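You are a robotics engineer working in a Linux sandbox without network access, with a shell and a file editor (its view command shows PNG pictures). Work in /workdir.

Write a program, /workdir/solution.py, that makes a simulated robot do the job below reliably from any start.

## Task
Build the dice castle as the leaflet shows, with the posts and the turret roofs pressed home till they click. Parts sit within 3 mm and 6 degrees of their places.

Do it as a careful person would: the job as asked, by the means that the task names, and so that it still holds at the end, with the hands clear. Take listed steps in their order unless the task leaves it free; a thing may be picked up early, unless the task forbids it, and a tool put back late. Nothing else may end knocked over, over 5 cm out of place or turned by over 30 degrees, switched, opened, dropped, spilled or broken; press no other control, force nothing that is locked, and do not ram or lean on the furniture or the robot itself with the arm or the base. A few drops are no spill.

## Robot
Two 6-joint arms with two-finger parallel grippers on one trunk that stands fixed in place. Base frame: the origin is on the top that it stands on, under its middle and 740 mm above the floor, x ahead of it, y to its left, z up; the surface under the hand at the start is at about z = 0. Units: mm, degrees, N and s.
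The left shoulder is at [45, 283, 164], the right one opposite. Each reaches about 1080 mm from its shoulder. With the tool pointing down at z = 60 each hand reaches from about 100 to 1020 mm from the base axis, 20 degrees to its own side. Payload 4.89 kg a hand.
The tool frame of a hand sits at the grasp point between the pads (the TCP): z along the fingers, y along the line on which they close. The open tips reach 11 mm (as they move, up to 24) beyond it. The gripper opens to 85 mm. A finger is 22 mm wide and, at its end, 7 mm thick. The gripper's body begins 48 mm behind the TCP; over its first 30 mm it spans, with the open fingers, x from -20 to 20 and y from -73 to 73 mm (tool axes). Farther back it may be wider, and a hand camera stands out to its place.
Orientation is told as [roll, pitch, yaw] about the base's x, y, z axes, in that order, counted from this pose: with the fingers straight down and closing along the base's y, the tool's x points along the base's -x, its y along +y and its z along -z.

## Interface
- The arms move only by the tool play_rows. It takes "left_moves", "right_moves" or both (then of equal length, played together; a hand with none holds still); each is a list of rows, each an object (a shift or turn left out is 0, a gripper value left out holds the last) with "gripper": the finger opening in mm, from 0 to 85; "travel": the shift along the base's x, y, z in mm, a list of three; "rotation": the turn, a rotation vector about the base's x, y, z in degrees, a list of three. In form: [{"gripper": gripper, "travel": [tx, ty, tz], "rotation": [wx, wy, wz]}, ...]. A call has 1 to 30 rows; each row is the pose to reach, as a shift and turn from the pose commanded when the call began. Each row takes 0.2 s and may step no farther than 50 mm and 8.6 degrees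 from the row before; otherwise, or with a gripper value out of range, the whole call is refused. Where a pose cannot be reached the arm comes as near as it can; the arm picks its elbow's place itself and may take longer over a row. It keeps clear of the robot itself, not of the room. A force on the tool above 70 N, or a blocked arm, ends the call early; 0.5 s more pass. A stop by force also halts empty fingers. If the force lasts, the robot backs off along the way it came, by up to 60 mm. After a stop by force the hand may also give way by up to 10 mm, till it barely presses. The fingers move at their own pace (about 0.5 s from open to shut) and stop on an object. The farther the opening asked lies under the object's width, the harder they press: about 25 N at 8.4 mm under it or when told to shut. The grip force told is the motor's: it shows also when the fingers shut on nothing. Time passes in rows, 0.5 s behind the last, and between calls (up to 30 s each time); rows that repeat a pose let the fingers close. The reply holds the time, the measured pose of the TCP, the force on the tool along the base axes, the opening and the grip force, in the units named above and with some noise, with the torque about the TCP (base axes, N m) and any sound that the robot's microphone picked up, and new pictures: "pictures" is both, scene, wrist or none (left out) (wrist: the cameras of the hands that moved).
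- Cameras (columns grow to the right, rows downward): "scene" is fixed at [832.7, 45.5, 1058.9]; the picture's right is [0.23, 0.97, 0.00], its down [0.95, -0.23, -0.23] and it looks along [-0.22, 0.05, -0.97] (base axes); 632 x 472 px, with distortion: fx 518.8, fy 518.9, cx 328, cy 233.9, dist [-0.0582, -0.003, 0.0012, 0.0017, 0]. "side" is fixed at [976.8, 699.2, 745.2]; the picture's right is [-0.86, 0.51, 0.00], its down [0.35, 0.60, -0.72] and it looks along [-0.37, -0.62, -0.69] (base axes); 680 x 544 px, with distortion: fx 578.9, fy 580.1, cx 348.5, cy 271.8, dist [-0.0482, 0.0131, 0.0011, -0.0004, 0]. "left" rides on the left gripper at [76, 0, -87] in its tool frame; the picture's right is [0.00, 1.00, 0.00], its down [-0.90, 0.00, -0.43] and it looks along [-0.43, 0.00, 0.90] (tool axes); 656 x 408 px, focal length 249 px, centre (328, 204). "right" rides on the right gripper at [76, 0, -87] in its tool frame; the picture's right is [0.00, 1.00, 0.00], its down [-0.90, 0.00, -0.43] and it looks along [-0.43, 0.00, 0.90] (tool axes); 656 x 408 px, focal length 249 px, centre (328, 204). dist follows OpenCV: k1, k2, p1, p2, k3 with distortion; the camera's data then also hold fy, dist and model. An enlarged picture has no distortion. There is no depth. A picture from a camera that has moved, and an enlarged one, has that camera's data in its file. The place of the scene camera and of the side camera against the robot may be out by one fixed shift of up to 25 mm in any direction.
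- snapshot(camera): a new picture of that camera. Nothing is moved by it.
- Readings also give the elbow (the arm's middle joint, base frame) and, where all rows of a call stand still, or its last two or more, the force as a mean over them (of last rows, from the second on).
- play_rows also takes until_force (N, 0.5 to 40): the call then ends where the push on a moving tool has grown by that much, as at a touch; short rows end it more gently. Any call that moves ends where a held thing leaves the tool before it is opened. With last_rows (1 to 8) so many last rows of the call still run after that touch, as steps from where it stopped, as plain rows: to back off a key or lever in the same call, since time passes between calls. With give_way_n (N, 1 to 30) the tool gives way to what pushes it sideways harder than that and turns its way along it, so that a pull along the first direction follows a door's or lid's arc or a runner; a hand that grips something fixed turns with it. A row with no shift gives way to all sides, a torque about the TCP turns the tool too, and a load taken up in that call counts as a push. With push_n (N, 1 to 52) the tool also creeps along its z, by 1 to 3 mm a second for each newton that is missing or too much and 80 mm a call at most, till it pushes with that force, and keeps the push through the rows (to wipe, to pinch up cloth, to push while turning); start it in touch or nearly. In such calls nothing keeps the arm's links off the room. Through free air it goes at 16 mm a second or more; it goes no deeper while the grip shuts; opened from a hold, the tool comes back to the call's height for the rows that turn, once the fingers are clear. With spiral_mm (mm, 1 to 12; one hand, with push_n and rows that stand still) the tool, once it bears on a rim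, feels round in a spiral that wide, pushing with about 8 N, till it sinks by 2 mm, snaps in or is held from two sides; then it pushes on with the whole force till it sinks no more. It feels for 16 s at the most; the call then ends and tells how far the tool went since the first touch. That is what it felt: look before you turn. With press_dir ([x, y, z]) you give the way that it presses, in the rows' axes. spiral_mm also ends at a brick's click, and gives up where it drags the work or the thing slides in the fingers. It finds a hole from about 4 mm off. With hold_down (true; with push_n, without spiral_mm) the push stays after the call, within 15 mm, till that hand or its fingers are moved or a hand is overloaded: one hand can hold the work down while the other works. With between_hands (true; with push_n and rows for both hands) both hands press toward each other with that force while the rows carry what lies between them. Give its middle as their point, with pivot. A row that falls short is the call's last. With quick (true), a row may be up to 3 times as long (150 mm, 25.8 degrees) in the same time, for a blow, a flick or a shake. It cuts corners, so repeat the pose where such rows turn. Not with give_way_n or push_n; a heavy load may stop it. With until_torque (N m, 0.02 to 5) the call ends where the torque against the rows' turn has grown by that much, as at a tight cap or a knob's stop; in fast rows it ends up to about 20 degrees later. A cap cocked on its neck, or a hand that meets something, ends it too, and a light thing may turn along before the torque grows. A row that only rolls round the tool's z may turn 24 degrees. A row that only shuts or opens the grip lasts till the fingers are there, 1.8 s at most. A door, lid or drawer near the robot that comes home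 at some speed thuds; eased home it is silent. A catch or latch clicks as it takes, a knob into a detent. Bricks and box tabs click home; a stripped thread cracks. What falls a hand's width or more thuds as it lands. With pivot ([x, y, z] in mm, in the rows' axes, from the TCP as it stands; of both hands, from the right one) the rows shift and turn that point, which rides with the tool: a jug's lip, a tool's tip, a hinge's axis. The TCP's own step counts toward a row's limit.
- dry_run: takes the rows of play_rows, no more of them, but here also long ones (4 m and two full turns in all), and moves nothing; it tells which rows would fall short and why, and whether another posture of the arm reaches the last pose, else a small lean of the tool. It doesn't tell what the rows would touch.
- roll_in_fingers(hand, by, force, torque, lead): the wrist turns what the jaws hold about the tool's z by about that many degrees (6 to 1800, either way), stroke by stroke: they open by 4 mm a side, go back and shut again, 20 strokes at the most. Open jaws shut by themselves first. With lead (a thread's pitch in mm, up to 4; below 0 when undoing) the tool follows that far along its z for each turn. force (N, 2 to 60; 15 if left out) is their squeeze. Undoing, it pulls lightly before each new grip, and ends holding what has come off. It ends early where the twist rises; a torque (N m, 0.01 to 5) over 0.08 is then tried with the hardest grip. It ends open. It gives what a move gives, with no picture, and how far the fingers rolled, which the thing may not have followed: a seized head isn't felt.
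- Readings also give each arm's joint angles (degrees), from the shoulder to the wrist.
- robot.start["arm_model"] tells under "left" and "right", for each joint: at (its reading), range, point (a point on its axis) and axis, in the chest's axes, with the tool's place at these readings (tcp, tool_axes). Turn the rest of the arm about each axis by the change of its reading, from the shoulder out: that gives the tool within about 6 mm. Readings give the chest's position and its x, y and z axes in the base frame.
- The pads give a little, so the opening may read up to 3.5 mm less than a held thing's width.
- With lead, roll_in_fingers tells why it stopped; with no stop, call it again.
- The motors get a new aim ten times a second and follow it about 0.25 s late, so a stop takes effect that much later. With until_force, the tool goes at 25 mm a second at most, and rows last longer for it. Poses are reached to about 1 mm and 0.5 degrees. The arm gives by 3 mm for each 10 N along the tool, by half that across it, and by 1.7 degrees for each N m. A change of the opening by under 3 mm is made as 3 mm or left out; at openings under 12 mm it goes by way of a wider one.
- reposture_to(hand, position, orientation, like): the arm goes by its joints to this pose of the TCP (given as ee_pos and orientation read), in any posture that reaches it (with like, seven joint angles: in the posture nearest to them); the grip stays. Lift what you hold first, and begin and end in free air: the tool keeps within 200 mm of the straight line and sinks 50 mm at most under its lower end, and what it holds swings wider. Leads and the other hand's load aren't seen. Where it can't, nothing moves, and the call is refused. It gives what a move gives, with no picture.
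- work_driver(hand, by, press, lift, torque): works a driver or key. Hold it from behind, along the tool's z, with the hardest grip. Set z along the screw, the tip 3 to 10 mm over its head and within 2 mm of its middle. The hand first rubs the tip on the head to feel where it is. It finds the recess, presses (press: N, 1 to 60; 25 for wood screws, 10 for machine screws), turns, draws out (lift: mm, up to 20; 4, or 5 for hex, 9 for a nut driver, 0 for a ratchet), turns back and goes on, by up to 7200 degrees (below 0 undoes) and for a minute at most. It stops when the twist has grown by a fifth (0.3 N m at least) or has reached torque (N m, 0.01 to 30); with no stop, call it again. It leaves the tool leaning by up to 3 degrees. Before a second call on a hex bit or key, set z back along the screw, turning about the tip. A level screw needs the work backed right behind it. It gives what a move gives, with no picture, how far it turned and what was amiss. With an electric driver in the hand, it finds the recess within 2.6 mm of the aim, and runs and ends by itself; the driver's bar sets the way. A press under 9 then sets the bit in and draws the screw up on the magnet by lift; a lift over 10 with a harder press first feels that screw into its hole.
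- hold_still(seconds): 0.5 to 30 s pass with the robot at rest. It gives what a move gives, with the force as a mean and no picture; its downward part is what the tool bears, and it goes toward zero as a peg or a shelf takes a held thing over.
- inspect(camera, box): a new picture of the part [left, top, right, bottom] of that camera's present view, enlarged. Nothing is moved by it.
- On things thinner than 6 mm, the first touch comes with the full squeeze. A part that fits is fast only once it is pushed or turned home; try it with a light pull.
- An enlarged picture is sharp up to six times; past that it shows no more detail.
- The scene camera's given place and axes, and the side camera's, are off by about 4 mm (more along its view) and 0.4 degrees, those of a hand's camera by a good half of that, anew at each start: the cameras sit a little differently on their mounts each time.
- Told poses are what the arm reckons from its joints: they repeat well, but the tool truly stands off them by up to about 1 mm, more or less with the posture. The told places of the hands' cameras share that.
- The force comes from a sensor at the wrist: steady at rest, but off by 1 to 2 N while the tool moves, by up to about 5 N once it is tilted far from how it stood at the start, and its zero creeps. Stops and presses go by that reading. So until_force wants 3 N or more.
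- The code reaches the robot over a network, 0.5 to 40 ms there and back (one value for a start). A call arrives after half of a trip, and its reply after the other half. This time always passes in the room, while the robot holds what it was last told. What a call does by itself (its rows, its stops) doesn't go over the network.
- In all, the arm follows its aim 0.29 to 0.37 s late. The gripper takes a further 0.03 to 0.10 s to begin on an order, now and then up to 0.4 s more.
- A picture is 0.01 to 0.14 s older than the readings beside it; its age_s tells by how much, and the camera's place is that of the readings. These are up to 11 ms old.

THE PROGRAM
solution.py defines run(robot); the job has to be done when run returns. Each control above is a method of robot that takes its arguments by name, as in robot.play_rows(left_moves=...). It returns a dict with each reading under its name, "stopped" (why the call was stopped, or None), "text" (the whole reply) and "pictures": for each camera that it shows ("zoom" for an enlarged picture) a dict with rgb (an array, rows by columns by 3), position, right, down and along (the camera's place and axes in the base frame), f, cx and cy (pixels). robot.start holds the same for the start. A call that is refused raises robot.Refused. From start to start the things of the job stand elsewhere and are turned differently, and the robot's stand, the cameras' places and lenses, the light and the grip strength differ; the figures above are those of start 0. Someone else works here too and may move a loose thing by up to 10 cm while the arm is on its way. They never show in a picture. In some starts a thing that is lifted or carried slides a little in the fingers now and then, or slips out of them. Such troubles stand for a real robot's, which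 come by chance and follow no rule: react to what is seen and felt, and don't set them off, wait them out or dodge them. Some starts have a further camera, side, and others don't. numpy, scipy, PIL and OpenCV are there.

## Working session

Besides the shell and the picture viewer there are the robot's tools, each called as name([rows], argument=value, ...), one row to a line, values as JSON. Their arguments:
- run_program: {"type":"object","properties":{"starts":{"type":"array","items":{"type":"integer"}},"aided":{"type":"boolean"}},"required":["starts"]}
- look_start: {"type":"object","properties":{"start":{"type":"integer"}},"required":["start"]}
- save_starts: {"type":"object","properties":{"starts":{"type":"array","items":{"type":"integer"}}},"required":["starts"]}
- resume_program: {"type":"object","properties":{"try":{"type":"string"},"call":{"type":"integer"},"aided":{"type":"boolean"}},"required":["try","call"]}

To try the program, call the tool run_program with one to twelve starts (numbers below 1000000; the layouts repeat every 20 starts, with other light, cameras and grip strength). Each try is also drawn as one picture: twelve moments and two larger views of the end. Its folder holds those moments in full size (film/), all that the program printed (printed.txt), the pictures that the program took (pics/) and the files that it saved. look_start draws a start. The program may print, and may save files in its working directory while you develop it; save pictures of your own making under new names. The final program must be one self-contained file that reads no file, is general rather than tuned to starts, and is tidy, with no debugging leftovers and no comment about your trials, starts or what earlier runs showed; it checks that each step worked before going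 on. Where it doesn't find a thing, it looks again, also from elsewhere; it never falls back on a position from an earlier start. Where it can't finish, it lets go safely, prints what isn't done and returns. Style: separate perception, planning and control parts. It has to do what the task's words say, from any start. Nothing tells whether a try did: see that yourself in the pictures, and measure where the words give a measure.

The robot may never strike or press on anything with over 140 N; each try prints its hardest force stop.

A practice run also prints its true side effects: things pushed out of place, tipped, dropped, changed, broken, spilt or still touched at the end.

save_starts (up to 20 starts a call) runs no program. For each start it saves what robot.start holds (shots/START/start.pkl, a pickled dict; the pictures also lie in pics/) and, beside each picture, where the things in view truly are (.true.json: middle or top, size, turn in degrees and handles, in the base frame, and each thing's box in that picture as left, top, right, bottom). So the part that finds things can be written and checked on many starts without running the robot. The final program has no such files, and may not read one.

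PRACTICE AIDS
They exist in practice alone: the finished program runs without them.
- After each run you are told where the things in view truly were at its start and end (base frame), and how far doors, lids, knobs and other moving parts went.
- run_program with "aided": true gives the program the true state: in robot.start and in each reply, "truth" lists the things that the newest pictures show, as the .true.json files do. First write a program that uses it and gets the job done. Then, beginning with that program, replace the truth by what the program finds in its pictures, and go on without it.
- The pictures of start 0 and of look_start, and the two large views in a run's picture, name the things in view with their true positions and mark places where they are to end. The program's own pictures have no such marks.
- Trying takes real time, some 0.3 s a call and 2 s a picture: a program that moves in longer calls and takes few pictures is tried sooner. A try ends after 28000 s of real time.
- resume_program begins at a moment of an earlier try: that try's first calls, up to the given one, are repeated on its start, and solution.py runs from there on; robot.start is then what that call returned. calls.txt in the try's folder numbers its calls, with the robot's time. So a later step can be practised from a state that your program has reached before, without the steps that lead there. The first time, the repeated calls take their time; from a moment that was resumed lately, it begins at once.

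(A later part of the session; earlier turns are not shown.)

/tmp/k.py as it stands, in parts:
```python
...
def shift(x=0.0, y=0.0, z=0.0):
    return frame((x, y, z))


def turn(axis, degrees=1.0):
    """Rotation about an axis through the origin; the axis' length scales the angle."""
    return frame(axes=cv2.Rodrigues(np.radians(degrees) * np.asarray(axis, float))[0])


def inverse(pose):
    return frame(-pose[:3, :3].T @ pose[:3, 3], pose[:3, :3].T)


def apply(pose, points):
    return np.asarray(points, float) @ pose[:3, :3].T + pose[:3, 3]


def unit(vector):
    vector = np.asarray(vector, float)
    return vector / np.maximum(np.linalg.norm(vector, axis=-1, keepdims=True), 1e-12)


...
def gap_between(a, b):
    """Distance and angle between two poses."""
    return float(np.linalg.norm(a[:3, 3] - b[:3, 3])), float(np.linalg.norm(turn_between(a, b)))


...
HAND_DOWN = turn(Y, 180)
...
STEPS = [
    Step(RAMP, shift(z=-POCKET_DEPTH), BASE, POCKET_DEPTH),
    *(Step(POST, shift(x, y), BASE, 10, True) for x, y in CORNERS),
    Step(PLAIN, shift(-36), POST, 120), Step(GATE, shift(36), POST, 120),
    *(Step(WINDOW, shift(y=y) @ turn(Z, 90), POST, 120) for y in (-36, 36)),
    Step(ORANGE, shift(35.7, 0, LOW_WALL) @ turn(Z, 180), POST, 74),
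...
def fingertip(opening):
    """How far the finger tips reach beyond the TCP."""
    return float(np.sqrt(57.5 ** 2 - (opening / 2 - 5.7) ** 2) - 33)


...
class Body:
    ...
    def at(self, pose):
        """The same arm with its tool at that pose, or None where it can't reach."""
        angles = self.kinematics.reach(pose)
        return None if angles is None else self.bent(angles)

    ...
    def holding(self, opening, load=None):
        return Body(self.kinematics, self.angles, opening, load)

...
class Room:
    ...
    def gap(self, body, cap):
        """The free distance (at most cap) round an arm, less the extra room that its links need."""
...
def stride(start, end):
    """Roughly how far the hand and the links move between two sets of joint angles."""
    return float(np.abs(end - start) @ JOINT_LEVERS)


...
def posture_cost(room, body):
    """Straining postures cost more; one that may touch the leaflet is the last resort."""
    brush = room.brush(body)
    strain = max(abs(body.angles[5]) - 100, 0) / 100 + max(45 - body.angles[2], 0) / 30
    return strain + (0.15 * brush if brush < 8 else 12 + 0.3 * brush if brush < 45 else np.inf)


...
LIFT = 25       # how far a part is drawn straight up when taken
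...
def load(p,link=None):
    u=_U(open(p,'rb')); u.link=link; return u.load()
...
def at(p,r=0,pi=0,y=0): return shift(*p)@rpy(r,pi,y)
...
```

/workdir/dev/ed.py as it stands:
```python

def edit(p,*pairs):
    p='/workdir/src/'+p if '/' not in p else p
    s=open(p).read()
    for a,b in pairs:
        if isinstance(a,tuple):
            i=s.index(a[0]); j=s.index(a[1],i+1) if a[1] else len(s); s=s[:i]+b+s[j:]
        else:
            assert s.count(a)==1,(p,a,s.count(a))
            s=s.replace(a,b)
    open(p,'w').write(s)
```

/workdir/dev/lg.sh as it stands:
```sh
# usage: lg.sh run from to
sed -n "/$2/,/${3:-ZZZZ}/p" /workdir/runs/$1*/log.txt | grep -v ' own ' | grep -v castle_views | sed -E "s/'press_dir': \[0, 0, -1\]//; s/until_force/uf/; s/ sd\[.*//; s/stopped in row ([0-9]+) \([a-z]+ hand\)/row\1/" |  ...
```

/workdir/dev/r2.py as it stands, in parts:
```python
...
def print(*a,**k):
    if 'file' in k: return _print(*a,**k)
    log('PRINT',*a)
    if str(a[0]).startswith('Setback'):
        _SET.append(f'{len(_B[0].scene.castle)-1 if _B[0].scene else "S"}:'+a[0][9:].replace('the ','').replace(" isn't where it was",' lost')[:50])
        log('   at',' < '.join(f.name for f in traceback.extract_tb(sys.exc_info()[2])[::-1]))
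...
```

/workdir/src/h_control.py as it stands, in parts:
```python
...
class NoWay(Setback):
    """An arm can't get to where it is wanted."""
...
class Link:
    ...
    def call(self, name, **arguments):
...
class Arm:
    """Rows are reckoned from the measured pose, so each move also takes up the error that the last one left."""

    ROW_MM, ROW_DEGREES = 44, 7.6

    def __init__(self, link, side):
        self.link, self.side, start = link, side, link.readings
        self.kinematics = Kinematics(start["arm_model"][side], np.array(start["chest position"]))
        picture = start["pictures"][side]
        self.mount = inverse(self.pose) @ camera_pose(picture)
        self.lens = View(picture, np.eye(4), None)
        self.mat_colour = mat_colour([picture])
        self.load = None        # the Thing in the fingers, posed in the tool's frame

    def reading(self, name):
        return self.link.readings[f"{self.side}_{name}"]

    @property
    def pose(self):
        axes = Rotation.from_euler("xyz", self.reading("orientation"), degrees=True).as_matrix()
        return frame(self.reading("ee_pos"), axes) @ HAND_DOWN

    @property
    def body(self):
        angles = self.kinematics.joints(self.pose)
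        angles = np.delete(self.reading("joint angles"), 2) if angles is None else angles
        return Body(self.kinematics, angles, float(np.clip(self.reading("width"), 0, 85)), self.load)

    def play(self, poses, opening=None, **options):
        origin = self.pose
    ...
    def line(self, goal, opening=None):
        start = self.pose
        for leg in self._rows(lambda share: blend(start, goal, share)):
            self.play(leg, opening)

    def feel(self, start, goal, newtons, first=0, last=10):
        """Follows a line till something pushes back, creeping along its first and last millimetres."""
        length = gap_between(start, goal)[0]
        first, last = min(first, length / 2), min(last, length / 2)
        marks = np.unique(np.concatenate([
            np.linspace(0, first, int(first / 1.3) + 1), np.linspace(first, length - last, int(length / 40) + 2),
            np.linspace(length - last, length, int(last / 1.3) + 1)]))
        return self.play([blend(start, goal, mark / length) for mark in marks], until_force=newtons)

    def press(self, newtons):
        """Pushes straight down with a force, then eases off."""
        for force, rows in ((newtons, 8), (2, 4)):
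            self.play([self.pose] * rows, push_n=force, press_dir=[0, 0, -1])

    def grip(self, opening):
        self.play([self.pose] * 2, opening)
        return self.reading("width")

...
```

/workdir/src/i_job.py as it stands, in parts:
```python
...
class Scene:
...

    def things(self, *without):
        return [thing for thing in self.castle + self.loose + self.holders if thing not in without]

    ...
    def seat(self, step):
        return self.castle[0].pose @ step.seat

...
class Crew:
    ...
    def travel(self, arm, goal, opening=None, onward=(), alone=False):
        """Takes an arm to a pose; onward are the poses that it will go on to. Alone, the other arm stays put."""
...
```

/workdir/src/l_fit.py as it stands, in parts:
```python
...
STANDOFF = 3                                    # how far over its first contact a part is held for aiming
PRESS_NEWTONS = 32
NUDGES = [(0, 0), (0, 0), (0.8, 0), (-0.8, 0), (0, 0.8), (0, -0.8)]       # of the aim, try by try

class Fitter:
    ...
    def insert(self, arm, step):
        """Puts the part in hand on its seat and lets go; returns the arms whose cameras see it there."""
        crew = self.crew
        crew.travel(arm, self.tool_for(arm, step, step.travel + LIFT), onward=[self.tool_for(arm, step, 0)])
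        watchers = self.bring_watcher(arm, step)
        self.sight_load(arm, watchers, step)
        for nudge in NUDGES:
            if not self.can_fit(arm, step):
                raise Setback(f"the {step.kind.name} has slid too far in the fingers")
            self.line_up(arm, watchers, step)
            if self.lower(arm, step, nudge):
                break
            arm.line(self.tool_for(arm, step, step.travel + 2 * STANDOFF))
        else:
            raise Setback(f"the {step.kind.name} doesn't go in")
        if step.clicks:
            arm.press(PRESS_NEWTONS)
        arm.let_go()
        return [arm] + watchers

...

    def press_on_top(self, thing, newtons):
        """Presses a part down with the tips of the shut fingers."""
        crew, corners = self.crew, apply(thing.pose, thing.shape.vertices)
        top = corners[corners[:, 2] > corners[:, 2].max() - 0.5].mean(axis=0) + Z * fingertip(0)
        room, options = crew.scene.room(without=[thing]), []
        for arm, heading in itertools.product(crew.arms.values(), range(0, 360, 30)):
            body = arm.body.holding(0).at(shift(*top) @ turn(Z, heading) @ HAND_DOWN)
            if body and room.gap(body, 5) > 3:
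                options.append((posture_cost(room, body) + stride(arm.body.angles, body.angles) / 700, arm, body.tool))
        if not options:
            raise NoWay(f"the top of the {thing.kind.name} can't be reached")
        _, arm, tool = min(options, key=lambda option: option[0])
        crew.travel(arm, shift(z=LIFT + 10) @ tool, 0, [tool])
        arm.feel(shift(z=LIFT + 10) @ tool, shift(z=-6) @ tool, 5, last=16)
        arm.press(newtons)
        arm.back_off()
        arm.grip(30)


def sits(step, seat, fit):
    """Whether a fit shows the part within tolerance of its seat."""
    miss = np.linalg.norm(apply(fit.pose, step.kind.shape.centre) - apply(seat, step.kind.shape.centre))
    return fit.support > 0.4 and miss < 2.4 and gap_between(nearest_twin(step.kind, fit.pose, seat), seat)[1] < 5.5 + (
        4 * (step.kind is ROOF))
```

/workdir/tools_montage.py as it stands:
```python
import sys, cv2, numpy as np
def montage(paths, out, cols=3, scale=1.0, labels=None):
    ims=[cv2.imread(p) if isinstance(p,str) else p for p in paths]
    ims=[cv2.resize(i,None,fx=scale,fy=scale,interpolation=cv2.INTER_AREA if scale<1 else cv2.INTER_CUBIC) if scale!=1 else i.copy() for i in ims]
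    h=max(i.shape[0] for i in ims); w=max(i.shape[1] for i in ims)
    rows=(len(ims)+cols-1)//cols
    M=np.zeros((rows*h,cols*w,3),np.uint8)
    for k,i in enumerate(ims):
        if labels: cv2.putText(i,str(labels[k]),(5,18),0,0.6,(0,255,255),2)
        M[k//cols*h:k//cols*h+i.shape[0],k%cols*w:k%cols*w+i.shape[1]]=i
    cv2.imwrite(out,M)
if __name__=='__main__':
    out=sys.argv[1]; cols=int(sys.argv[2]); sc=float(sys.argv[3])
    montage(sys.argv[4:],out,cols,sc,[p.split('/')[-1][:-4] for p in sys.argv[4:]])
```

```bash
cd /workdir; python3 - <<'EOF'
exec(open('/workdir/dev/ed.py').read())
edit('h_control.py',
('''    ROW_MM, ROW_DEGREES = 44, 7.6
''','''    ROW_MM, ROW_DEGREES = 44, 7.6
    PRESS_NEWTONS = 30
    SPLAY = 0.125       # how far the hand gives outward for each millimetre that it gives upward
'''),
('''        self.load = None        # the Thing in the fingers, posed in the tool's frame
''','''        self.load = None        # the Thing in the fingers, posed in the tool's frame
        self.tare = np.zeros(3)     # the force that was read in free air before the latest touch
'''),
('''        length = gap_between(start, goal)[0]
''','''        length, self.tare = gap_between(start, goal)[0], np.array(self.reading("wrist_force"))
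'''),
(("    def press(self, newtons):","    def grip(self"),'''    def nudge(self, travel, rows=3):
        """Shifts the commanded pose; against something firm that changes the force rather than the place."""
        self.link.call("play_rows", **{f"{self.side}_moves": [{"travel": travel.tolist()}] * rows})

    def press(self, clicks, depth):
        """From a touch, presses down till so many clicks stand, or in full; returns how far the arm then gives.

        A push from the side levers the posts out of their catches, so each step also steers away from any.
        """
        start, ordered, calm = self.pose[:3, 3], np.zeros(3), 0
        down = -Z - self.SPLAY * unit((start - self.body.centres[0]) * (1, 1, 0))
        for _ in range(14):
            force = self.reading("wrist_force") - self.tare
            sideways, missing = np.hypot(*force[:2]), self.PRESS_NEWTONS - force[2]
            is_home = self.link.clicks >= clicks or start[2] - self.pose[2, 3] > depth
            calm += sideways < 0.8 and missing < 3
            if calm == 2 or (is_home and sideways < 1.2):
                break
            step = np.clip(0.2 * force, -0.6, 0.6) * (1, 1, 0) + np.clip(0.45 * missing, 0, 3.5 * (not is_home)) * down
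            self.nudge(step)
            ordered += step
        return self.pose[:3, 3] - start - ordered

'''))
edit('l_fit.py',
("PRESS_NEWTONS = 32\n",""),
("            arm.press(PRESS_NEWTONS)\n","            arm.nudge(0.85 * arm.press(crew.scene.clicks_due + 1, step.travel))\n"),
(("    def press_on_top(","def sits("),'''    def press_corner(self, corner):
        """Presses down what stands at a corner of the tower with the tips of the shut fingers."""
        crew, base = self.crew, self.crew.scene.castle[0].pose
        points = np.vstack([apply(inverse(base) @ thing.pose, thing.shape.vertices) for thing in crew.scene.castle])
        height = points[np.hypot(*(points[:, :2] - corner).T) < 3][:, 2].max()
        top, room, options = apply(base, (*corner, height + fingertip(0))), crew.scene.room(), []
        for arm, heading in itertools.product(crew.arms.values(), range(0, 360, 30)):
            body = arm.body.holding(0).at(shift(*top + 8 * Z) @ turn(Z, heading) @ HAND_DOWN)
            if body and room.gap(body, 5) > 3:
                options.append((posture_cost(room, body) + stride(arm.body.angles, body.angles) / 700, arm, body.tool))
        if not options:
            raise NoWay("the top of the tower can't be reached")
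        _, arm, above = min(options, key=lambda option: option[0])
        crew.travel(arm, shift(z=LIFT) @ above, 0, [above])
        arm.line(above)
        arm.feel(above, shift(z=-14) @ above, 3, last=16)
        give = arm.press(crew.scene.clicks_due, 8)
        heard = crew.link.clicks
        arm.nudge(35 * unit(give + 0.1 * Z), rows=1)
        return crew.link.clicks >= heard

    def secure(self):
        """Presses the tower's corners in turn, the latest first, till every post and roof has clicked and stayed so."""
        scene, link = self.crew.scene, self.crew.link
        seats = [tuple(step.seat[:2, 3]) for step in STEPS[:len(scene.castle) - 1] if step.clicks]
        corners = collections.deque(dict.fromkeys(reversed(seats)))
        for _ in range(5 * len(corners)):
            if link.clicks >= scene.clicks_due:
                break
            if self.press_corner(corners[0]):
                corners.rotate(-1)
        return link.clicks >= scene.clicks_due


'''))
edit('i_job.py',
('''    def things(self, *without):''','''    @property
    def clicks_due(self):
        return sum(step.clicks for step in STEPS[:len(self.castle) - 1])

    def things(self, *without):'''))
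EOF
sh dev/lg.sh 012_start7 "STEP 13" "zzz" | head -60 | cut -c1-200; sh dev/lg.sh 012_start3 "STATE 0" "STEP 3" | head -70 | cut -c1-220
```

```text
[  543] STEP 13 roof
[  554]   search ['roof'] 3 views -> [('[ 737.9 -194.4   21.6] rpy[-179.7   63.1  -87.4]', 'truth-model [ 0.7 -0.4 -0.1] tilt 115 turn None')]
[  559]   plan roof [ 737.9 -194.4   21.6] rpy[-179.7   63.1  -87.4] truth-model [ 0.7 -0.4 -0.1] tilt 115 turn None 3.9 r42w25>r75
[  561]    fit166 grasp roof v1 sup0.95 d[-0.2  0.3  0.6  1.7  0.4  1.3]
[  563]   #383 t809.1 r {'uf': 5} pos[736.6, -172.6, 33.0] F[0.4, -0.6, 0.7] w38.9  
[  565] PRINT Setback: no free way for the right arm
[  565]    at travel < insert < mount < _mount < persist
[  565] STATE 13a1 call 385 t 811.5
[  565] PRINT Setback: no free way for the right arm
[  565]    at travel < insert < mount < _mount < persist
[  565] STATE 13a2 call 385 t 811.5
[  566] PRINT Setback: no free way for the right arm
[  566]    at travel < insert < mount < _mount < persist
[  566] STATE 13a3 call 385 t 811.5
[  566] PRINT Setback: no free way for the right arm
[  566]    at travel < set_down < put_aside < mount < _mount < persist
[  566] STATE 13a4 call 385 t 811.5
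[  567] PRINT Setback: no free way for the right arm
[  567]    at travel < insert < mount < _mount < persist
[  567] STATE 13a5 call 385 t 811.5
[  567] PRINT Setback: no free way for the right arm
[  567]    at travel < insert < mount < _mount < persist
[  567] STATE 13a6 call 385 t 811.5
[  567] PRINT Setback: no free way for the right arm
[  567]    at travel < set_down < put_aside < mount < _mount < persist
[  567] STATE 13a7 call 385 t 811.5
[  568] PRINT Setback: no free way for the right arm
[  568]    at travel < insert < mount < _mount < persist
[  568] STATE 13a8 call 385 t 811.5
[  568] PRINT Setback: no free way for the right arm
[  568]    at travel < insert < mount < _mount < persist
[  568] STATE 13a9 call 385 t 811.5
[  569] PRINT Setback: no free way for the right arm
[  569]    at travel < set_down < put_aside < mount < _mount < persist
[  569] STATE 13a10 call 385 t 811.5
[  569] PRINT Setback: no free way for the right arm
[  569]    at travel < insert < mount < _mount < persist
[  569] STATE 13a11 call 385 t 811.5
[  569] PRINT Setback: no free way for the right arm
[  569]    at travel < insert < mount < _mount < persist
[  569] PRINT Not done: roof, roof, roof, banner, banner
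[  570] PRINT Setback: no free way for the right arm
[  570]    at travel < set_down < put_aside < clear_hands < persist
[  570] PRINT Setback: no free way for the right arm
[  570]    at travel < set_down < put_aside < clear_hands < persist
[  571] PRINT Setback: no free way for the right arm
[  571]    at travel < set_down < put_aside < clear_hands < persist
[  571] PRINT Setback: no free way for the right arm
[  571]    at travel < set_down < put_aside < clear_hands < persist
[  571] PRINT Setback: no free way for the right arm
[  571]    at travel < set_down < put_aside < clear_hands < persist
[  572] PRINT Setback: no free way for the right arm
[  572]    at travel < set_down < put_aside < clear_hands < persist
[  572] PRINT Setback: no free way for the right arm
[  572]    at travel < set_down < put_aside < clear_hands < persist
[  573] PRINT Setback: no free way for the right arm
[  573]    at travel < set_down < put_aside < clear_hands < persist
[  573] PRINT Setback: no free way for the right arm
[  573]    at travel < set_down < put_aside < clear_hands < persist
[  573] PRINT Setback: no free way for the right arm
[   99] STATE 0 call 30 t 63.4
[   99] STEP 0 ramp
[  117]   search ['ramp'] 3 views -> [('[466.2 -16.8   0.2] rpy[ -0.1  -1.1 -80.5]', 'truth-model [ 0.8  0.4 -0.2] tilt 0 turn None')]
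[  117]   plan ramp [466.2 -16.8   0.2] rpy[ -0.1  -1.1 -80.5] truth-model [ 0.8  0.4 -0.2] tilt 0 turn None 0.5 l1w50>l0
[  120]    fit1 grasp ramp v1 sup0.87 d[-0.2  0.7  0.8  0.1 -0.2  0.1]
[  121]   #44 t131.2 l {'uf': 5} pos[464.6, -7.2, 35.4] F[-0.1, 0.1, 0.1] w64.4  
[  124] PRINT Setback: no free way for the left arm
[  124]    at travel < insert < mount < _mount < persist
[  124] STATE 0a1 call 46 t 134.2
[  125] PRINT Setback: no free way for the left arm
[  125]    at travel < insert < mount < _mount < persist
[  125] STATE 0a2 call 46 t 134.2
[  127] PRINT Setback: no free way for the left arm
[  127]    at travel < insert < mount < _mount < persist
[  127] STATE 0a3 call 46 t 134.2
[  129]   #48 t142.0 l {'uf': 4} pos[464.5, -7.0, 36.0] F[0.0, 0.2, 0.8] w50.1 row10: TOUCH 
[  142]   search ['ramp'] 3 views -> [('[466.1 -17.    0.8] rpy[  0.3  -0.9 -80.7]', 'truth-model [ 0.1  0.7 -0.8] tilt 0 turn None')]
[  142]    saved search 2
[  142]   plan ramp [466.1 -17.    0.8] rpy[  0.3  -0.9 -80.7] truth-model [ 0.1  0.7 -0.8] tilt 0 turn None 0.4 l1w50>l0
[  147]    fit3 grasp ramp v1 sup0.86 d[ 0.3  1.2  0.3 -0.1  0.2  0.3]
[  148]   #66 t192.1 l {'uf': 5} pos[464.9, -7.1, 36.7] F[0.4, -0.2, -0.1] w64.7  
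[  151] PRINT Setback: no free way for the left arm
[  151]    at travel < insert < mount < _mount < persist
[  151] STATE 0a4 call 68 t 194.5
[  152] PRINT Setback: no free way for the left arm
[  152]    at travel < insert < mount < _mount < persist
[  152] STATE 0a5 call 68 t 194.5
[  153] PRINT Setback: no free way for the left arm
[  153]    at travel < insert < mount < _mount < persist
[  153] STATE 0a6 call 68 t 194.5
[  157]   #70 t202.8 l {'uf': 4} pos[465.2, -7.2, 36.9] F[-0.4, 0.3, 0.6] w50.1 row11: TOUCH 
[  173]   search ['ramp'] 3 views -> [('[467.2 -16.9   0.3] rpy[  0.3  -0.5 -80.6]', 'truth-model [-0.   0.8 -0.3] tilt 0 turn None')]
[  173]    saved search 4
[  173]   plan ramp [467.2 -16.9   0.3] rpy[  0.3  -0.5 -80.6] truth-model [-0.   0.8 -0.3] tilt 0 turn None 0.5 l1w50>l0
[  179]    fit5 grasp ramp v1 sup0.84 d[-0.   1.3  1.  -0.5  0.1  0.3]
[  180]   #90 t261.6 l {'uf': 5} pos[465.4, -7.1, 36.5] F[0.0, 0.5, 0.4] w64.7  
[  184] PRINT Setback: no free way for the left arm
[  184]    at travel < insert < mount < _mount < persist
[  184] STATE 0a7 call 92 t 264.7
[  185] PRINT Setback: no free way for the left arm
[  185]    at travel < insert < mount < _mount < persist
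[  185] STATE 0a8 call 92 t 264.7
[  186] PRINT Setback: no free way for the left arm
[  186]    at travel < insert < mount < _mount < persist
[  186] STATE 0a9 call 92 t 264.7
[  189]   #94 t272.5 l {'uf': 4} pos[465.6, -7.4, 36.9] F[0.3, 0.1, 0.3] w50.1 row11: TOUCH 
[  202]   search ['ramp'] 3 views -> [('[466.8 -17.5   0.1] rpy[ -0.3  -0.7 -80.6]', 'truth-model [ 0.2  1.2 -0.1] tilt 0 turn None')]
[  202]    saved search 6
[  203]   plan ramp [466.8 -17.5   0.1] rpy[ -0.3  -0.7 -80.6] truth-model [ 0.2  1.2 -0.1] tilt 0 turn None 1.0 l16w50>l15
[  206]    fit7 grasp ramp v1 sup0.86 d[ 0.2  1.5  1.1  0.3 -0.3  0.4]
[  208]   #110 t317.2 l {'uf': 5} pos[465.2, -3.0, 40.8] F[-0.2, 0.4, -0.7] w64.7  
[  217]    fit9 sight_load ramp v2 sup0.66 d[-0.   0.4 -0.8  0.3 -0.8 -0.3]
[  219]    fit11 sight_load ramp v2 sup0.66 d[ 0.2 -0.2 -0.2 -0.   0.3  0.1]
[  221]   #121 t339.3 l {'uf': 6} pos[620.0, 134.6, 50.6] F[-0.2, -0.2, 1.4] w50.1 row13: TOUCH 
[  223]    fit13 <lambda> ramp v2 sup0.78 d[ 0.4 -0.1 -0.5 -0.1 -1.   0.2]
[  223]    truth-model [ 0.6 -0.  -1. ] tilt 0 turn None clicks 0
[  223] STATE 1 call 125 t 341.9
[  223] STEP 1 post
[  223]   plan post [549.1 -59.8  15.8] rpy[0.1 0.1 0. ] truth-model [ 0.8 -0.2  0.2] tilt 0 turn None 0.0 l0w16>l0
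[  227]    fit14 grasp post v1 sup0.86 d[ 0.3 -0.2 -0.1 -0.2 -0.4  0. ]
[  228]   #131 t357.8 l {'uf': 5} pos[549.3, -59.8, 128.7] F[-0.3, 0.3, 0.4] w29.6  
[  237]    fit16 sight_load post v2 sup0.87 d[-0.1  0.7  0.3 -0.1  0.2 -1.5]
[  239]    fit18 sight_load post v2 sup0.85 d[-0.2 -0.3  0.1 -0.   0.1  0.3]
[  241]   #141 t375.2 l {'uf': 6} pos[596.5, 98.6, 133.6] F[0.2, 0.8, 0.8] w16.0 row12: TOUCH 
[  243]   #142 t377.4 l {'push_n': 32, } pos[596.7, 98.5, 132.4] F[-8.2, 4.1, 31.5] w16.0 heard: snap 
[  244]   #143 t378.8 l {'push_n': 2, } pos[596.6, 98.6, 132.4] F[-0.6, 0.9, 0.3] w16.0  
[  247]    fit20 <lambda> post v2 sup0.87 d[-0.1  0.1  0.5 -0.2  0.1  0.1]
[  247]    truth-model [ 0.7 -0.1 -0. ] tilt 0 turn None clicks 1
[  247] STATE 2 call 147 t 381.4
[  247] STEP 2 post
```

```bash
cd /workdir; sh dev/lg.sh 012_start3 "STEP 2 " "zzz" | grep -v "fit[0-9]* \(sight_load\|<lambda>\)" | cut -c1-200 | awk 'NR>18' | head -130; cat dev/dbg2.py | head -80
```

```text
[  296] STEP 4 post
[  296]   plan post [ 549.1 -190.2   15.8] rpy[-0.2 -0.2 -1.7] truth-model [ 1.  -0.1  0.2] tilt 0 turn None 0.0 l0w16>l0
[  300]    fit35 grasp post v1 sup0.83 d[ 0.3 -0.5  0.4  0.1 -0.1  1.3]
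[  301]   #195 t472.3 l {'uf': 5} pos[549.2, -190.1, 129.1] F[0.1, 1.0, -0.2] w30.0  
[  316]   #207 t495.5 l {'uf': 6} pos[668.4, 170.8, 134.3] F[-0.4, 1.1, 0.7] w16.0 row13: TOUCH 
[  318]   #208 t497.7 l {'push_n': 32, } pos[669.0, 170.7, 133.2] F[-8.0, 0.5, 31.7] w16.0 heard: snap 
[  319]   #209 t499.1 l {'push_n': 2, } pos[668.8, 170.9, 133.2] F[-0.9, -1.3, 2.1] w16.0  
[  322]    truth-model [1.5 0.1 0. ] tilt 0 turn None clicks 4
[  322] STATE 5 call 213 t 501.7
[  322] STEP 5 plain wall
[  322]   plan plain wall [549.7 375.4   5.9] rpy[-0.   1.8 -0.3] truth-model [ 0.7 -0.4  0.1] tilt 2 turn None 0.0 l2w3>l0
[  324]    fit42 grasp plain wall v1 sup0.59 d[-3.  -1.7 -0.1  0.1  1.   0.3]
[  325]   #217 t511.5 l {'uf': 5} pos[551.7, 373.0, 109.9] F[-0.2, 1.4, -0.9] w27.2  
[  342]   #227 t533.4 l {'uf': 6} pos[597.6, 132.3, 124.0] F[-0.3, 1.4, 0.6] w3.2 row30: TOUCH 
[  346]    truth-model [ 1.6 -1.1 -0. ] tilt 0 turn None clicks 4
[  346] STATE 6 call 231 t 536.0
[  346] STEP 6 gate wall
[  346]   plan gate wall [549.9 275.4   5.9] rpy[ 0.3  1.7 -0.2] truth-model [ 0.7 -0.1  0.1] tilt 2 turn None 0.0 l2w3>l0
[  348]    fit55 grasp gate wall v1 sup0.36 d[ 2.   0.5  0.  -0.  -0.7 -1.6]
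[  348] PRINT Setback: the gate wall isn't where it was
[  348]    at grasp < take < fetch < mount < _mount < persist
[  348] STATE 6a1 call 233 t 540.3
[  355]   search ['gate wall'] 3 views -> [('[550.5 275.3   6.4] rpy[ 0.1  1.8 -1.1]', 'truth-model [-0.1 -0.2 -0.4] tilt 2 turn None')]
[  355]    saved search 56
[  355]   plan gate wall [550.5 275.3   6.4] rpy[ 0.1  1.8 -1.1] truth-model [-0.1 -0.2 -0.4] tilt 2 turn None 0.0 l2w3>l0
[  359]    fit57 grasp gate wall v1 sup0.69 d[-0.   0.6  0.3 -0.2 -0.1  0.6]
[  360]   #244 t568.0 l {'uf': 5} pos[554.0, 276.5, 111.4] F[0.3, 1.1, -0.4] w27.9  
[  384]   #255 t598.6 l {'uf': 6} pos[669.6, 136.3, 125.6] F[0.1, 1.1, 0.2] w3.2 row30: TOUCH 
[  388]    truth-model [1.6 0.1 0. ] tilt 0 turn None clicks 4
[  388] STATE 7 call 259 t 601.2
[  388] STEP 7 window wall
[  388]   plan window wall [580.4 460.3   6.2] rpy[-0.1 -1.2 89.9] truth-model [-0.4 -1.2  0.3] tilt 2 turn None 0.0 l1w3>l0
[  391]    fit70 grasp window wall v1 sup0.71 d[-1.  -1.9  0.2 -0.2 -0.2  0.9]
[  392]   #263 t611.7 l {'uf': 5} pos[579.0, 456.1, 121.4] F[0.3, 1.1, -0.8] w27.9  
[  410]   #273 t633.5 l {'uf': 6} pos[631.9, 98.7, 135.4] F[0.5, 1.1, 0.2] w3.2 row30: TOUCH 
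[  414]    truth-model [ 0.7 -0.   0.5] tilt 0 turn None clicks 4
[  414] STATE 8 call 277 t 636.1
[  414] STEP 8 window wall
[  414]   plan window wall [580.2 519.8   6.8] rpy[ 0.1 -1.3 89.6] truth-model [-0.4 -0.6 -0.3] tilt 2 turn None 0.0 l1w3>l0
[  416]    fit83 grasp window wall v1 sup0.46 d[-1.5 -0.3 -0.  -1.  -0.  -3.7]
[  418]   #281 t645.4 l {'uf': 5} pos[578.9, 518.2, 122.5] F[0.3, 1.0, -0.3] w27.9  
[  426]   #284 t651.8 l {} pos[631.8, 170.9, 279.7] F[0.2, 1.6, -0.7] w3.2 heard: thud, thud 
[  429] PRINT Setback: the castle has shifted
[  429] STATE 8a1 call 287 t 653.8
[  446]   #295 t670.0 l {'uf': 6} pos[637.6, 175.4, 137.0] F[0.1, 0.9, 0.9] w3.2 row30: TOUCH 
[  450]    truth-model [1.3 0.8 0.5] tilt 0 turn None clicks 4
[  450] STATE 9 call 299 t 672.6
[  450] STEP 9 orange baffle
[  463]   search ['orange baffle'] 3 views -> [('[728.8 526.9  14.5] rpy[ -3.6 -72.  155.8]', 'truth-model [-0.   0.4  0.4] tilt 73 turn None')]
[  463]    saved search 97
[  465]   plan orange baffle [728.8 526.9  14.5] rpy[ -3.6 -72.  155.8] truth-model [-0.   0.4  0.4] tilt 73 turn None 4.7 l3w54>>r15
[  469]    fit98 grasp orange baffle v1 sup0.86 d[-0.8  0.8  1.4 -0.8  0.6  0.1]
[  470]   #311 t712.5 l {'uf': 5} pos[695.1, 544.8, 33.7] F[-0.1, 1.3, 0.4] w68.0  
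[  480]    fit99 grasp orange baffle v1 sup0.86 d[ 0.2 -1.8  0.1 -0.1 -0.  -0.1]
[  482]   #319 t732.6 r {'uf': 5} pos[672.7, 17.3, 291.5] F[-0.6, 1.3, -2.4] w27.9  
[  499]   #331 t755.9 r {'uf': 6} pos[674.3, 134.6, 139.8] F[-0.4, 1.3, 0.4] w10.0 row29: TOUCH 
[  503]    truth-model [ 0.4  1.  -0.5] tilt 1 turn None clicks 4
[  503] STATE 10 call 335 t 758.5
[  503] STEP 10 yellow baffle
[  503]   plan yellow baffle [665.6 385.3  67.6] rpy[0.6 0.5 0.2] truth-model [10.  -9.5  0.2] tilt 4 turn None 0.0 l1w10>l0
[  505]    fit112 grasp yellow baffle v1 sup0.19 d[ 1.6 -0.5  0.   0.3  0.1 -1.5]
[  505] PRINT Setback: the yellow baffle isn't where it was
[  505]    at grasp < take < fetch < mount < _mount < persist
[  505] STATE 10a1 call 337 t 763.9
[  514]   search ['yellow baffle'] 3 views -> [('[676.7 376.   67.6] rpy[ 0.   2.7 -1.7]', 'truth-model [-0.7  0.5  0.8] tilt 4 turn None')]
[  514]    saved search 113
[  514]   plan yellow baffle [676.7 376.   67.6] rpy[ 0.   2.7 -1.7] truth-model [-0.7  0.5  0.8] tilt 4 turn None NONE
[  514] PRINT Setback: no yellow baffle can be reached
[  514]    at choose < fetch < mount < _mount < persist
[  514] STATE 10a2 call 343 t 775.6
[  527]   search ['yellow baffle'] 3 views -> [('[676.7 375.6  67.2] rpy[-0.1  2.2 -1.5]', 'truth-model [-0.8  0.9  1. ] tilt 4 turn None')]
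[  527]    saved search 114
[  527]   plan yellow baffle [676.7 375.6  67.2] rpy[-0.1  2.2 -1.5] truth-model [-0.8  0.9  1. ] tilt 4 turn None NONE
[  527] PRINT Setback: no yellow baffle can be reached
[  527]    at choose < fetch < mount < _mount < persist
[  527] STATE 10a3 call 350 t 796.5
[  539]   search ['yellow baffle'] 3 views -> [('[676.3 376.2  66.6] rpy[ 0.3  2.6 -1.4]', 'truth-model [-0.4  0.1  1.8] tilt 4 turn None')]
[  539]    saved search 115
[  539]   plan yellow baffle [676.3 376.2  66.6] rpy[ 0.3  2.6 -1.4] truth-model [-0.4  0.1  1.8] tilt 4 turn None NONE
[  539] PRINT Setback: no yellow baffle can be reached
[  539]    at choose < fetch < mount < _mount < persist
[  539] STATE 10a4 call 358 t 822.9
[  551]   search ['yellow baffle'] 3 views -> [('[676.7 376.4  67. ] rpy[-0.2  2.5 -1.2]', 'truth-model [-0.7 -0.   1.4] tilt 4 turn None')]
[  551]    saved search 116
[  551]   plan yellow baffle [676.7 376.4  67. ] rpy[-0.2  2.5 -1.2] truth-model [-0.7 -0.   1.4] tilt 4 turn None NONE
[  551] PRINT Setback: no yellow baffle can be reached
[  551]    at choose < fetch < mount < _mount < persist
[  551] STATE 10a5 call 365 t 846.1
[  562]   search ['yellow baffle'] 3 views -> [('[677.  375.8  67.3] rpy[-0.   2.5 -1.4]', 'truth-model [-1.1  0.6  1. ] tilt 4 turn None')]
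[  562]    saved search 117
[  563]   plan yellow baffle [677.  375.8  67.3] rpy[-0.   2.5 -1.4] truth-model [-1.1  0.6  1. ] tilt 4 turn None NONE
[  563] PRINT Setback: no yellow baffle can be reached
[  563]    at choose < fetch < mount < _mount < persist
[  563] STATE 10a6 call 372 t 869.0
[  574]   search ['yellow baffle'] 3 views -> []
[  574]    saved search 118
[  574] PRINT Setback: the yellow baffle isn't where it was
[  574]    at examine < choose < fetch < mount < _mount < persist
[  574] STATE 10a7 call 379 t 892.2
[  585]   search ['yellow baffle'] 3 views -> [('[676.4 375.4  67.9] rpy[ 0.3  1.7 -1.2]', 'truth-model [-0.6  0.9  0.2] tilt 4 turn None')]
[  585]    saved search 119
[  585]   plan yellow baffle [676.4 375.4  67.9] rpy[ 0.3  1.7 -1.2] truth-model [-0.6  0.9  0.2] tilt 4 turn None NONE
[  585] PRINT Setback: no yellow baffle can be reached
[  585]    at choose < fetch < mount < _mount < persist
[  585] STATE 10a8 call 387 t 915.4
[  596]   search ['yellow baffle'] 3 views -> [('[676.1 375.8  66.9] rpy[ 0.1  3.1 -1.2]', 'truth-model [-0.   0.5  1.6] tilt 4 turn None')]
[  596]    saved search 120
[  597]   plan yellow baffle [676.1 375.8  66.9] rpy[ 0.1  3.1 -1.2] truth-model [-0.   0.5  1.6] tilt 4 turn None NONE
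[  597] PRINT Setback: no yellow baffle can be reached
[  597]    at choose < fetch < mount < _mount < persist
[  597] STATE 10a9 call 395 t 941.1
[  607]   search ['yellow baffle'] 3 views -> [('[677.  376.4  67.2] rpy[-0.4  2.7 -1.3]', 'truth-model [-1.   0.   1.2] tilt 4 turn None')]
[  607]    saved search 121
[  608]   plan yellow baffle [677.  376.4  67.2] rpy[-0.4  2.7 -1.3] truth-model [-1.   0.   1.2] tilt 4 turn None NONE
[  608] PRINT Setback: no yellow baffle can be reached
[  608]    at choose < fetch < mount < _mount < persist
[  608] STATE 10a10 call 402 t 964.1
[  617]   search ['yellow baffle'] 3 views -> [('[677.  375.9  67.2] rpy[-0.1  2.5 -1.5]', 'truth-model [-1.1  0.6  1.1] tilt 4 turn None')]
[  617]    saved search 122
[  618]   plan yellow baffle [677.  375.9  67.2] rpy[-0.1  2.5 -1.5] truth-model [-1.1  0.6  1.1] tilt 4 turn None NONE
[  618] PRINT Setback: no yellow baffle can be reached
[  618]    at choose < fetch < mount < _mount < persist
[  618] STATE 10a11 call 409 t 987.2
[  627]   search ['yellow baffle'] 3 views -> [('[676.3 375.9  67. ] rpy[-0.1  3.  -1.6]', 'truth-model [-0.2  0.5  1.5] tilt 4 turn None')]
[  627]    saved search 123
[  628]   plan yellow baffle [676.3 375.9  67. ] rpy[-0.1  3.  -1.6] truth-model [-0.2  0.5  1.5] tilt 4 turn None NONE
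[  628] PRINT Setback: no yellow baffle can be reached
[  628]    at choose < fetch < mount < _mount < persist
[  628] PRINT Not done: yellow baffle, ring, roof, roof, roof, roof, banner, banner
import time,sys
sys.path.insert(0,'/workdir')
from tools_montage import montage
def rpy(r,p,y): return frame(axes=Rotation.from_euler('xyz',[r,p,y],degrees=True).as_matrix())@HAND_DOWN
def at(p,r=0,pi=0,y=0): return shift(*p)@rpy(r,pi,y)
def overlay(view,items,gamma=.8,scale=1):
    items=[tuple(i) for i in items]
    im=np.uint8(255*(view.rgb[...,::-1]/255.)**gamma).copy()
    if scale!=1: im=cv2.resize(im,None,fx=scale,fy=scale,interpolation=cv2.INTER_CUBIC)
    for k,(shape,pose) in enumerate(items):
        m=EdgeMatches(shape,pose,view,[i for j,i in enumerate(items) if j!=k],3000)
        if m.count==0: continue
        m.search(5)
        ok=np.any((np.abs(m.offsets)<1.6)&(m.strength>.1),axis=1)
        for p,o in zip(m.pixels,ok): cv2.circle(im,tuple(int(round(((v+.5)*scale-.5)*16)) for v in p),8,(0,255,0) if o else (255,0,255),-1,cv2.LINE_AA,4)
    return im
def describe(P): return f"{np.round(P[:3,3],1)} rpy{np.round(Rotation.from_matrix(P[:3,:3]).as_euler('xyz',degrees=True),1)}"
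COL=dict(brown=(19,69,139),red=(0,0,255),pale=(255,255,255),orange=(0,140,255),yellow=(0,220,220),blue=(255,0,0),grey=(128,128,128),felt=(255,0,255),mat=(0,120,0),wood=(140,140,0))
def classes(v): return np.uint8(np.clip(sum(v.paint(n)[...,None]*np.float32(c) for n,c in COL.items()),0,255)*(.5+.5*v.open_pixels[...,None]))
def survey_views(s):
    L=pickle.load(open(f'/workdir/runs/007_start{s}/log.pkl','rb'))[:-1]
    mats={h:mat_colour([l['pic'] for l in L if l['cam']==h]) for h in('left','right')}
    V=[]
    for l in L:
        h=l['cam']; T=at(l['st'][h+'_ee_pos'],*l['st'][h+'_orientation'])
        v=View(l['pic'],told(l['pic']),mats[h],[(hand_shape(85,False),T)]); v.side=h; v.tool=T; V.append(v)
    return V
NAMES={'dice ramp':'ramp','battlement ring':'ring','corner post':'post','turret roof':'roof'}
def check(things,s):
    """Only what is wrong or missing."""
    T=truth_of(s); out=[]; cnt=collections.Counter(t.kind.name for t in things); errs=[]
    for x in T:
        name=NAMES.get(x['name'],x['name']); c=[t for t in things if t.kind.name==name]
        if not c: out.append('MISSING '+name); continue
        t=min(c,key=lambda t:np.linalg.norm(x['centre']-t.centre)); e=t.centre-x['centre']; tilt=angle_between(t.pose[:3,2],Z)
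        errs.append(np.linalg.norm(e))
        if np.linalg.norm(e)>3.5 or abs(tilt-x['tilt'])>6: out.append(f"{name} e{np.round(e).astype(int)} t{tilt:.0f}/{x['tilt']}")
    out+=[f'{k.name} x{cnt[k.name]}' for k,n in collections.Counter(s.kind for s in STEPS).items() if k is not BASE and cnt[k.name]!=n]
    print(s,len(things),'med %.1f'%np.median(errs),' | '.join(out))
class FakeRobot:
    """Kinematic stand-in: rows are reached exactly; pictures are blank."""
    class Refused(Exception): pass
    def __init__(self,s):
        self.start=pickle.load(open(f'/workdir/shots/{s}/start.pkl','rb')); self.st=dict(self.start); self.n=0; self.t=0
    def pose(self,h): return at(self.st[h+'_ee_pos'],*self.st[h+'_orientation'])
    def play_rows(self,left_moves=None,right_moves=None,**o):
        self.st=dict(self.st); self.n+=1
        for h,rows in(('left',left_moves),('right',right_moves)):
            if not rows: continue
            assert len(rows)<=30
            P0=P=self.pose(h)
            for r in rows:
                Q=turn(r['rotation'])@P0; Q[:3,3]=P0[:3,3]+r['travel']
                mm,dg=gap_between(P,Q); assert mm<=50 and dg<=8.6,(mm,dg); P=Q
                if 'gripper' in r: self.st[h+'_width']=r['gripper']
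            self.t+=.5+.2*len(rows)
            self.st[h+'_ee_pos']=P[:3,3]; self.st[h+'_orientation']=Rotation.from_matrix((P@HAND_DOWN)[:3,:3]).as_euler('xyz',degrees=True)
        self.st['t']=self.t; self.st['stopped']=None
        return self.st
    def inspect(self,camera,box): return {'pictures':{'zoom':self.start['pictures'][camera]}}

def why(M,side,hold,pose,sc):
    tool=pose@hold.tool; room=M.room; out=[]
    def culprit(body):
        c={}
        for t in sc.things()+[sc.leaflet]:
            if np.linalg.norm(t.centre-apply(pose,M.kind.shape.centre))<3: continue
            c[t.kind.name]=min(c.get(t.kind.name,9),Room(sc.mat,None,[t]).gap(body,6))
        if Room(sc.mat,None,[]).gap(body,6)<1.4: return 'table/self'
        k=min(c,key=c.get); return k
    if room.gap_of(hand_shape(hold.width),tool,2)<1.4:
        c=apply(tool,hand_shape(hold.width).vertices)
        if np.min(c[:,2]-sc.mat.height(c))<.7: return 'table'
    for n,(opening,stop) in enumerate(((hold.opening,tool),(hold.opening,tool@shift(z=-HOVER)),(hold.width,shift(z=M.rise)@tool))):
        body=M.bodies[side].holding(opening).at(stop)
        if body is None: return 'reach'
        g=room.gap(body,6)
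        if g<1.4: return f'{n}{culprit(body)}{g:.0f}'
        out.append(room.brush(body))
    return f'ok b{max(out):.0f}'
```

View /workdir/runs/012_start3/film.png

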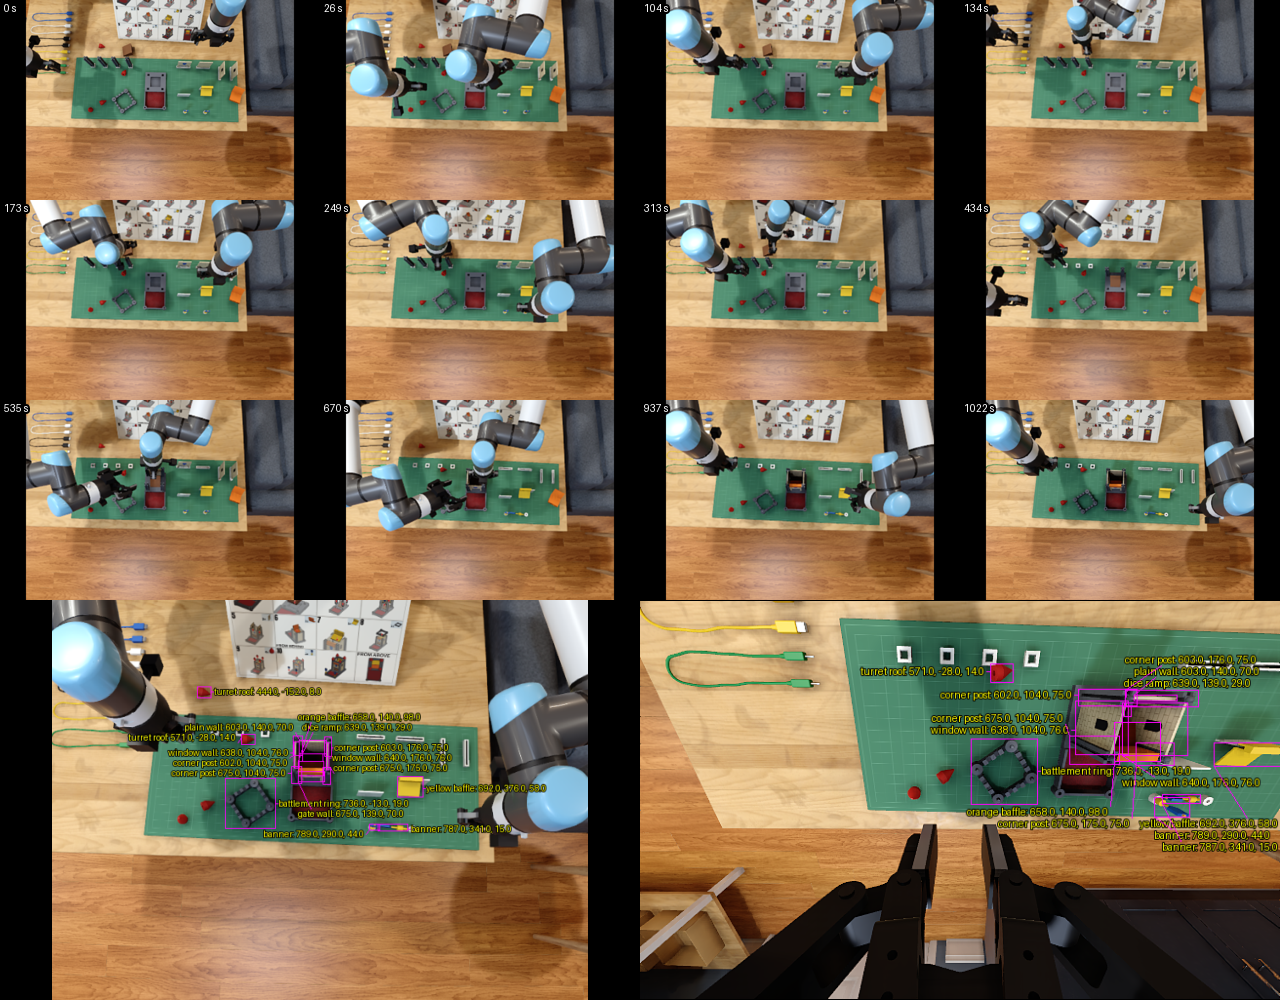

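```bash
cd /workdir; ls runs/012_start3/film runs/012_start3/pics | head -40; sed -n 275,292p runs/012_start3/calls.txt | cut -c1-200; python3 - <<'EOF'
import json
for t in json.load(open('/workdir/shots/3/pics/000_scene.true.json')) if False else []: print(t)
import glob
print(glob.glob('/workdir/shots/3/pics/*')[:10])
EOF
```

```text
runs/012_start3/film:
00_0s.png
01_26s.png
02_104s.png
03_134s.png
04_173s.png
05_249s.png
06_313s.png
07_434s.png
08_535s.png
09_670s.png
10_937s.png
11_1022s.png

runs/012_start3/pics:
000_left.json
000_left.png
000_right.json
000_right.png
000_scene.json
000_scene.png
000_side.json
000_side.png
002_zoom.json
002_zoom.png
005_zoom.json
005_zoom.png
007_zoom.json
007_zoom.png
011_zoom.json
011_zoom.png
014_zoom.json
014_zoom.png
016_zoom.json
016_zoom.png
019_zoom.json
019_zoom.png
022_zoom.json
022_zoom.png
028_zoom.json
275 636.1 s play_rows
276 636.1 s inspect
277 636.1 s inspect
278 641.0 s play_rows
279 641.0 s inspect
280 642.4 s play_rows
281 645.4 s play_rows
282 646.6 s play_rows
283 647.8 s play_rows
284 651.8 s play_rows
285 653.8 s play_rows
286 653.8 s inspect
287 653.8 s inspect
288 655.6 s play_rows
289 657.2 s play_rows
290 657.2 s inspect
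291 657.3 s inspect
292 659.5 s play_rows
['/workdir/shots/3/pics/000_scene.png', '/workdir/shots/3/pics/000_left.json', '/workdir/shots/3/pics/000_left.png', '/workdir/shots/3/pics/000_side.true.json', '/workdir/shots/3/pics/000_scene.json', '/workdir/shots/3/pics/000_scene.true.json', '/workdir/shots/3/pics/000_right.true.json', '/workdir/shots/3/pics/000_right.png', '/workdir/shots/3/pics/000_left.true.json', '/workdir/shots/3/pics/000_side.json']
```

```bash
cd /workdir; python3 - <<'EOF'
import json,cv2,numpy as np
T=json.load(open('/workdir/shots/3/pics/000_scene.true.json'))
T=T if isinstance(T,list) else T.get('things',T)
for t in T: print(t['name'],t.get('centre',t.get('middle')))
a=cv2.imread('runs/012_start3/film/08_535s.png'); b=cv2.imread('runs/012_start3/film/10_937s.png')
print(a.shape)
c=np.vstack([cv2.resize(i[100:330,110:600],None,fx=2,fy=2,interpolation=cv2.INTER_CUBIC) for i in(a,b)]); cv2.imwrite('/tmp/c.png',c)
EOF
ls runs/012_start3/pics | grep png | tr '\n' ' ' | cut -c700-1200
```

```text
dice ramp [467.0, -16.0, 20.0]
battlement ring [733.0, -18.0, 19.0]
gate wall [551.0, 275.0, 56.0]
plain wall [551.0, 375.0, 56.0]
window wall [580.0, 459.0, 62.0]
window wall [580.0, 519.0, 62.0]
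orange baffle [690.0, 544.0, 24.0]
yellow baffle [681.0, 385.0, 58.0]
banner [780.0, 285.0, 44.0]
banner [780.0, 385.0, 44.0]
corner post [550.0, 5.0, 71.0]
corner post [550.0, -60.0, 71.0]
corner post [550.0, -125.0, 71.0]
corner post [550.0, -190.0, 71.0]
turret roof [444.0, -152.0, 8.0]
turret roof [584.0, -24.0, 14.0]
(400, 640, 3)
.png 214_zoom.png 216_zoom.png 217_zoom.png 224_zoom.png 225_zoom.png 228_zoom.png 238_zoom.png 239_zoom.png 241_zoom.png 242_zoom.png 248_zoom.png 249_zoom.png 252_zoom.png 259_zoom.png 260_zoom.png 262_zoom.png 263_zoom.png 268_zoom.png 269_zoom.png 271_zoom.png 273_zoom.png 275_zoom.png 277_zoom.png 281_zoom.png 289_zoom.png 290_zoom.png 292_zoom.png 293_zoom.png 298_zoom.png 299_zoom.png 301_zoom.png 308_zoom.png 309_zoom.png 311_zoom.png 312_zoom.png 317_zoom.png 318_zoom.png 320_zoom.png 32
```

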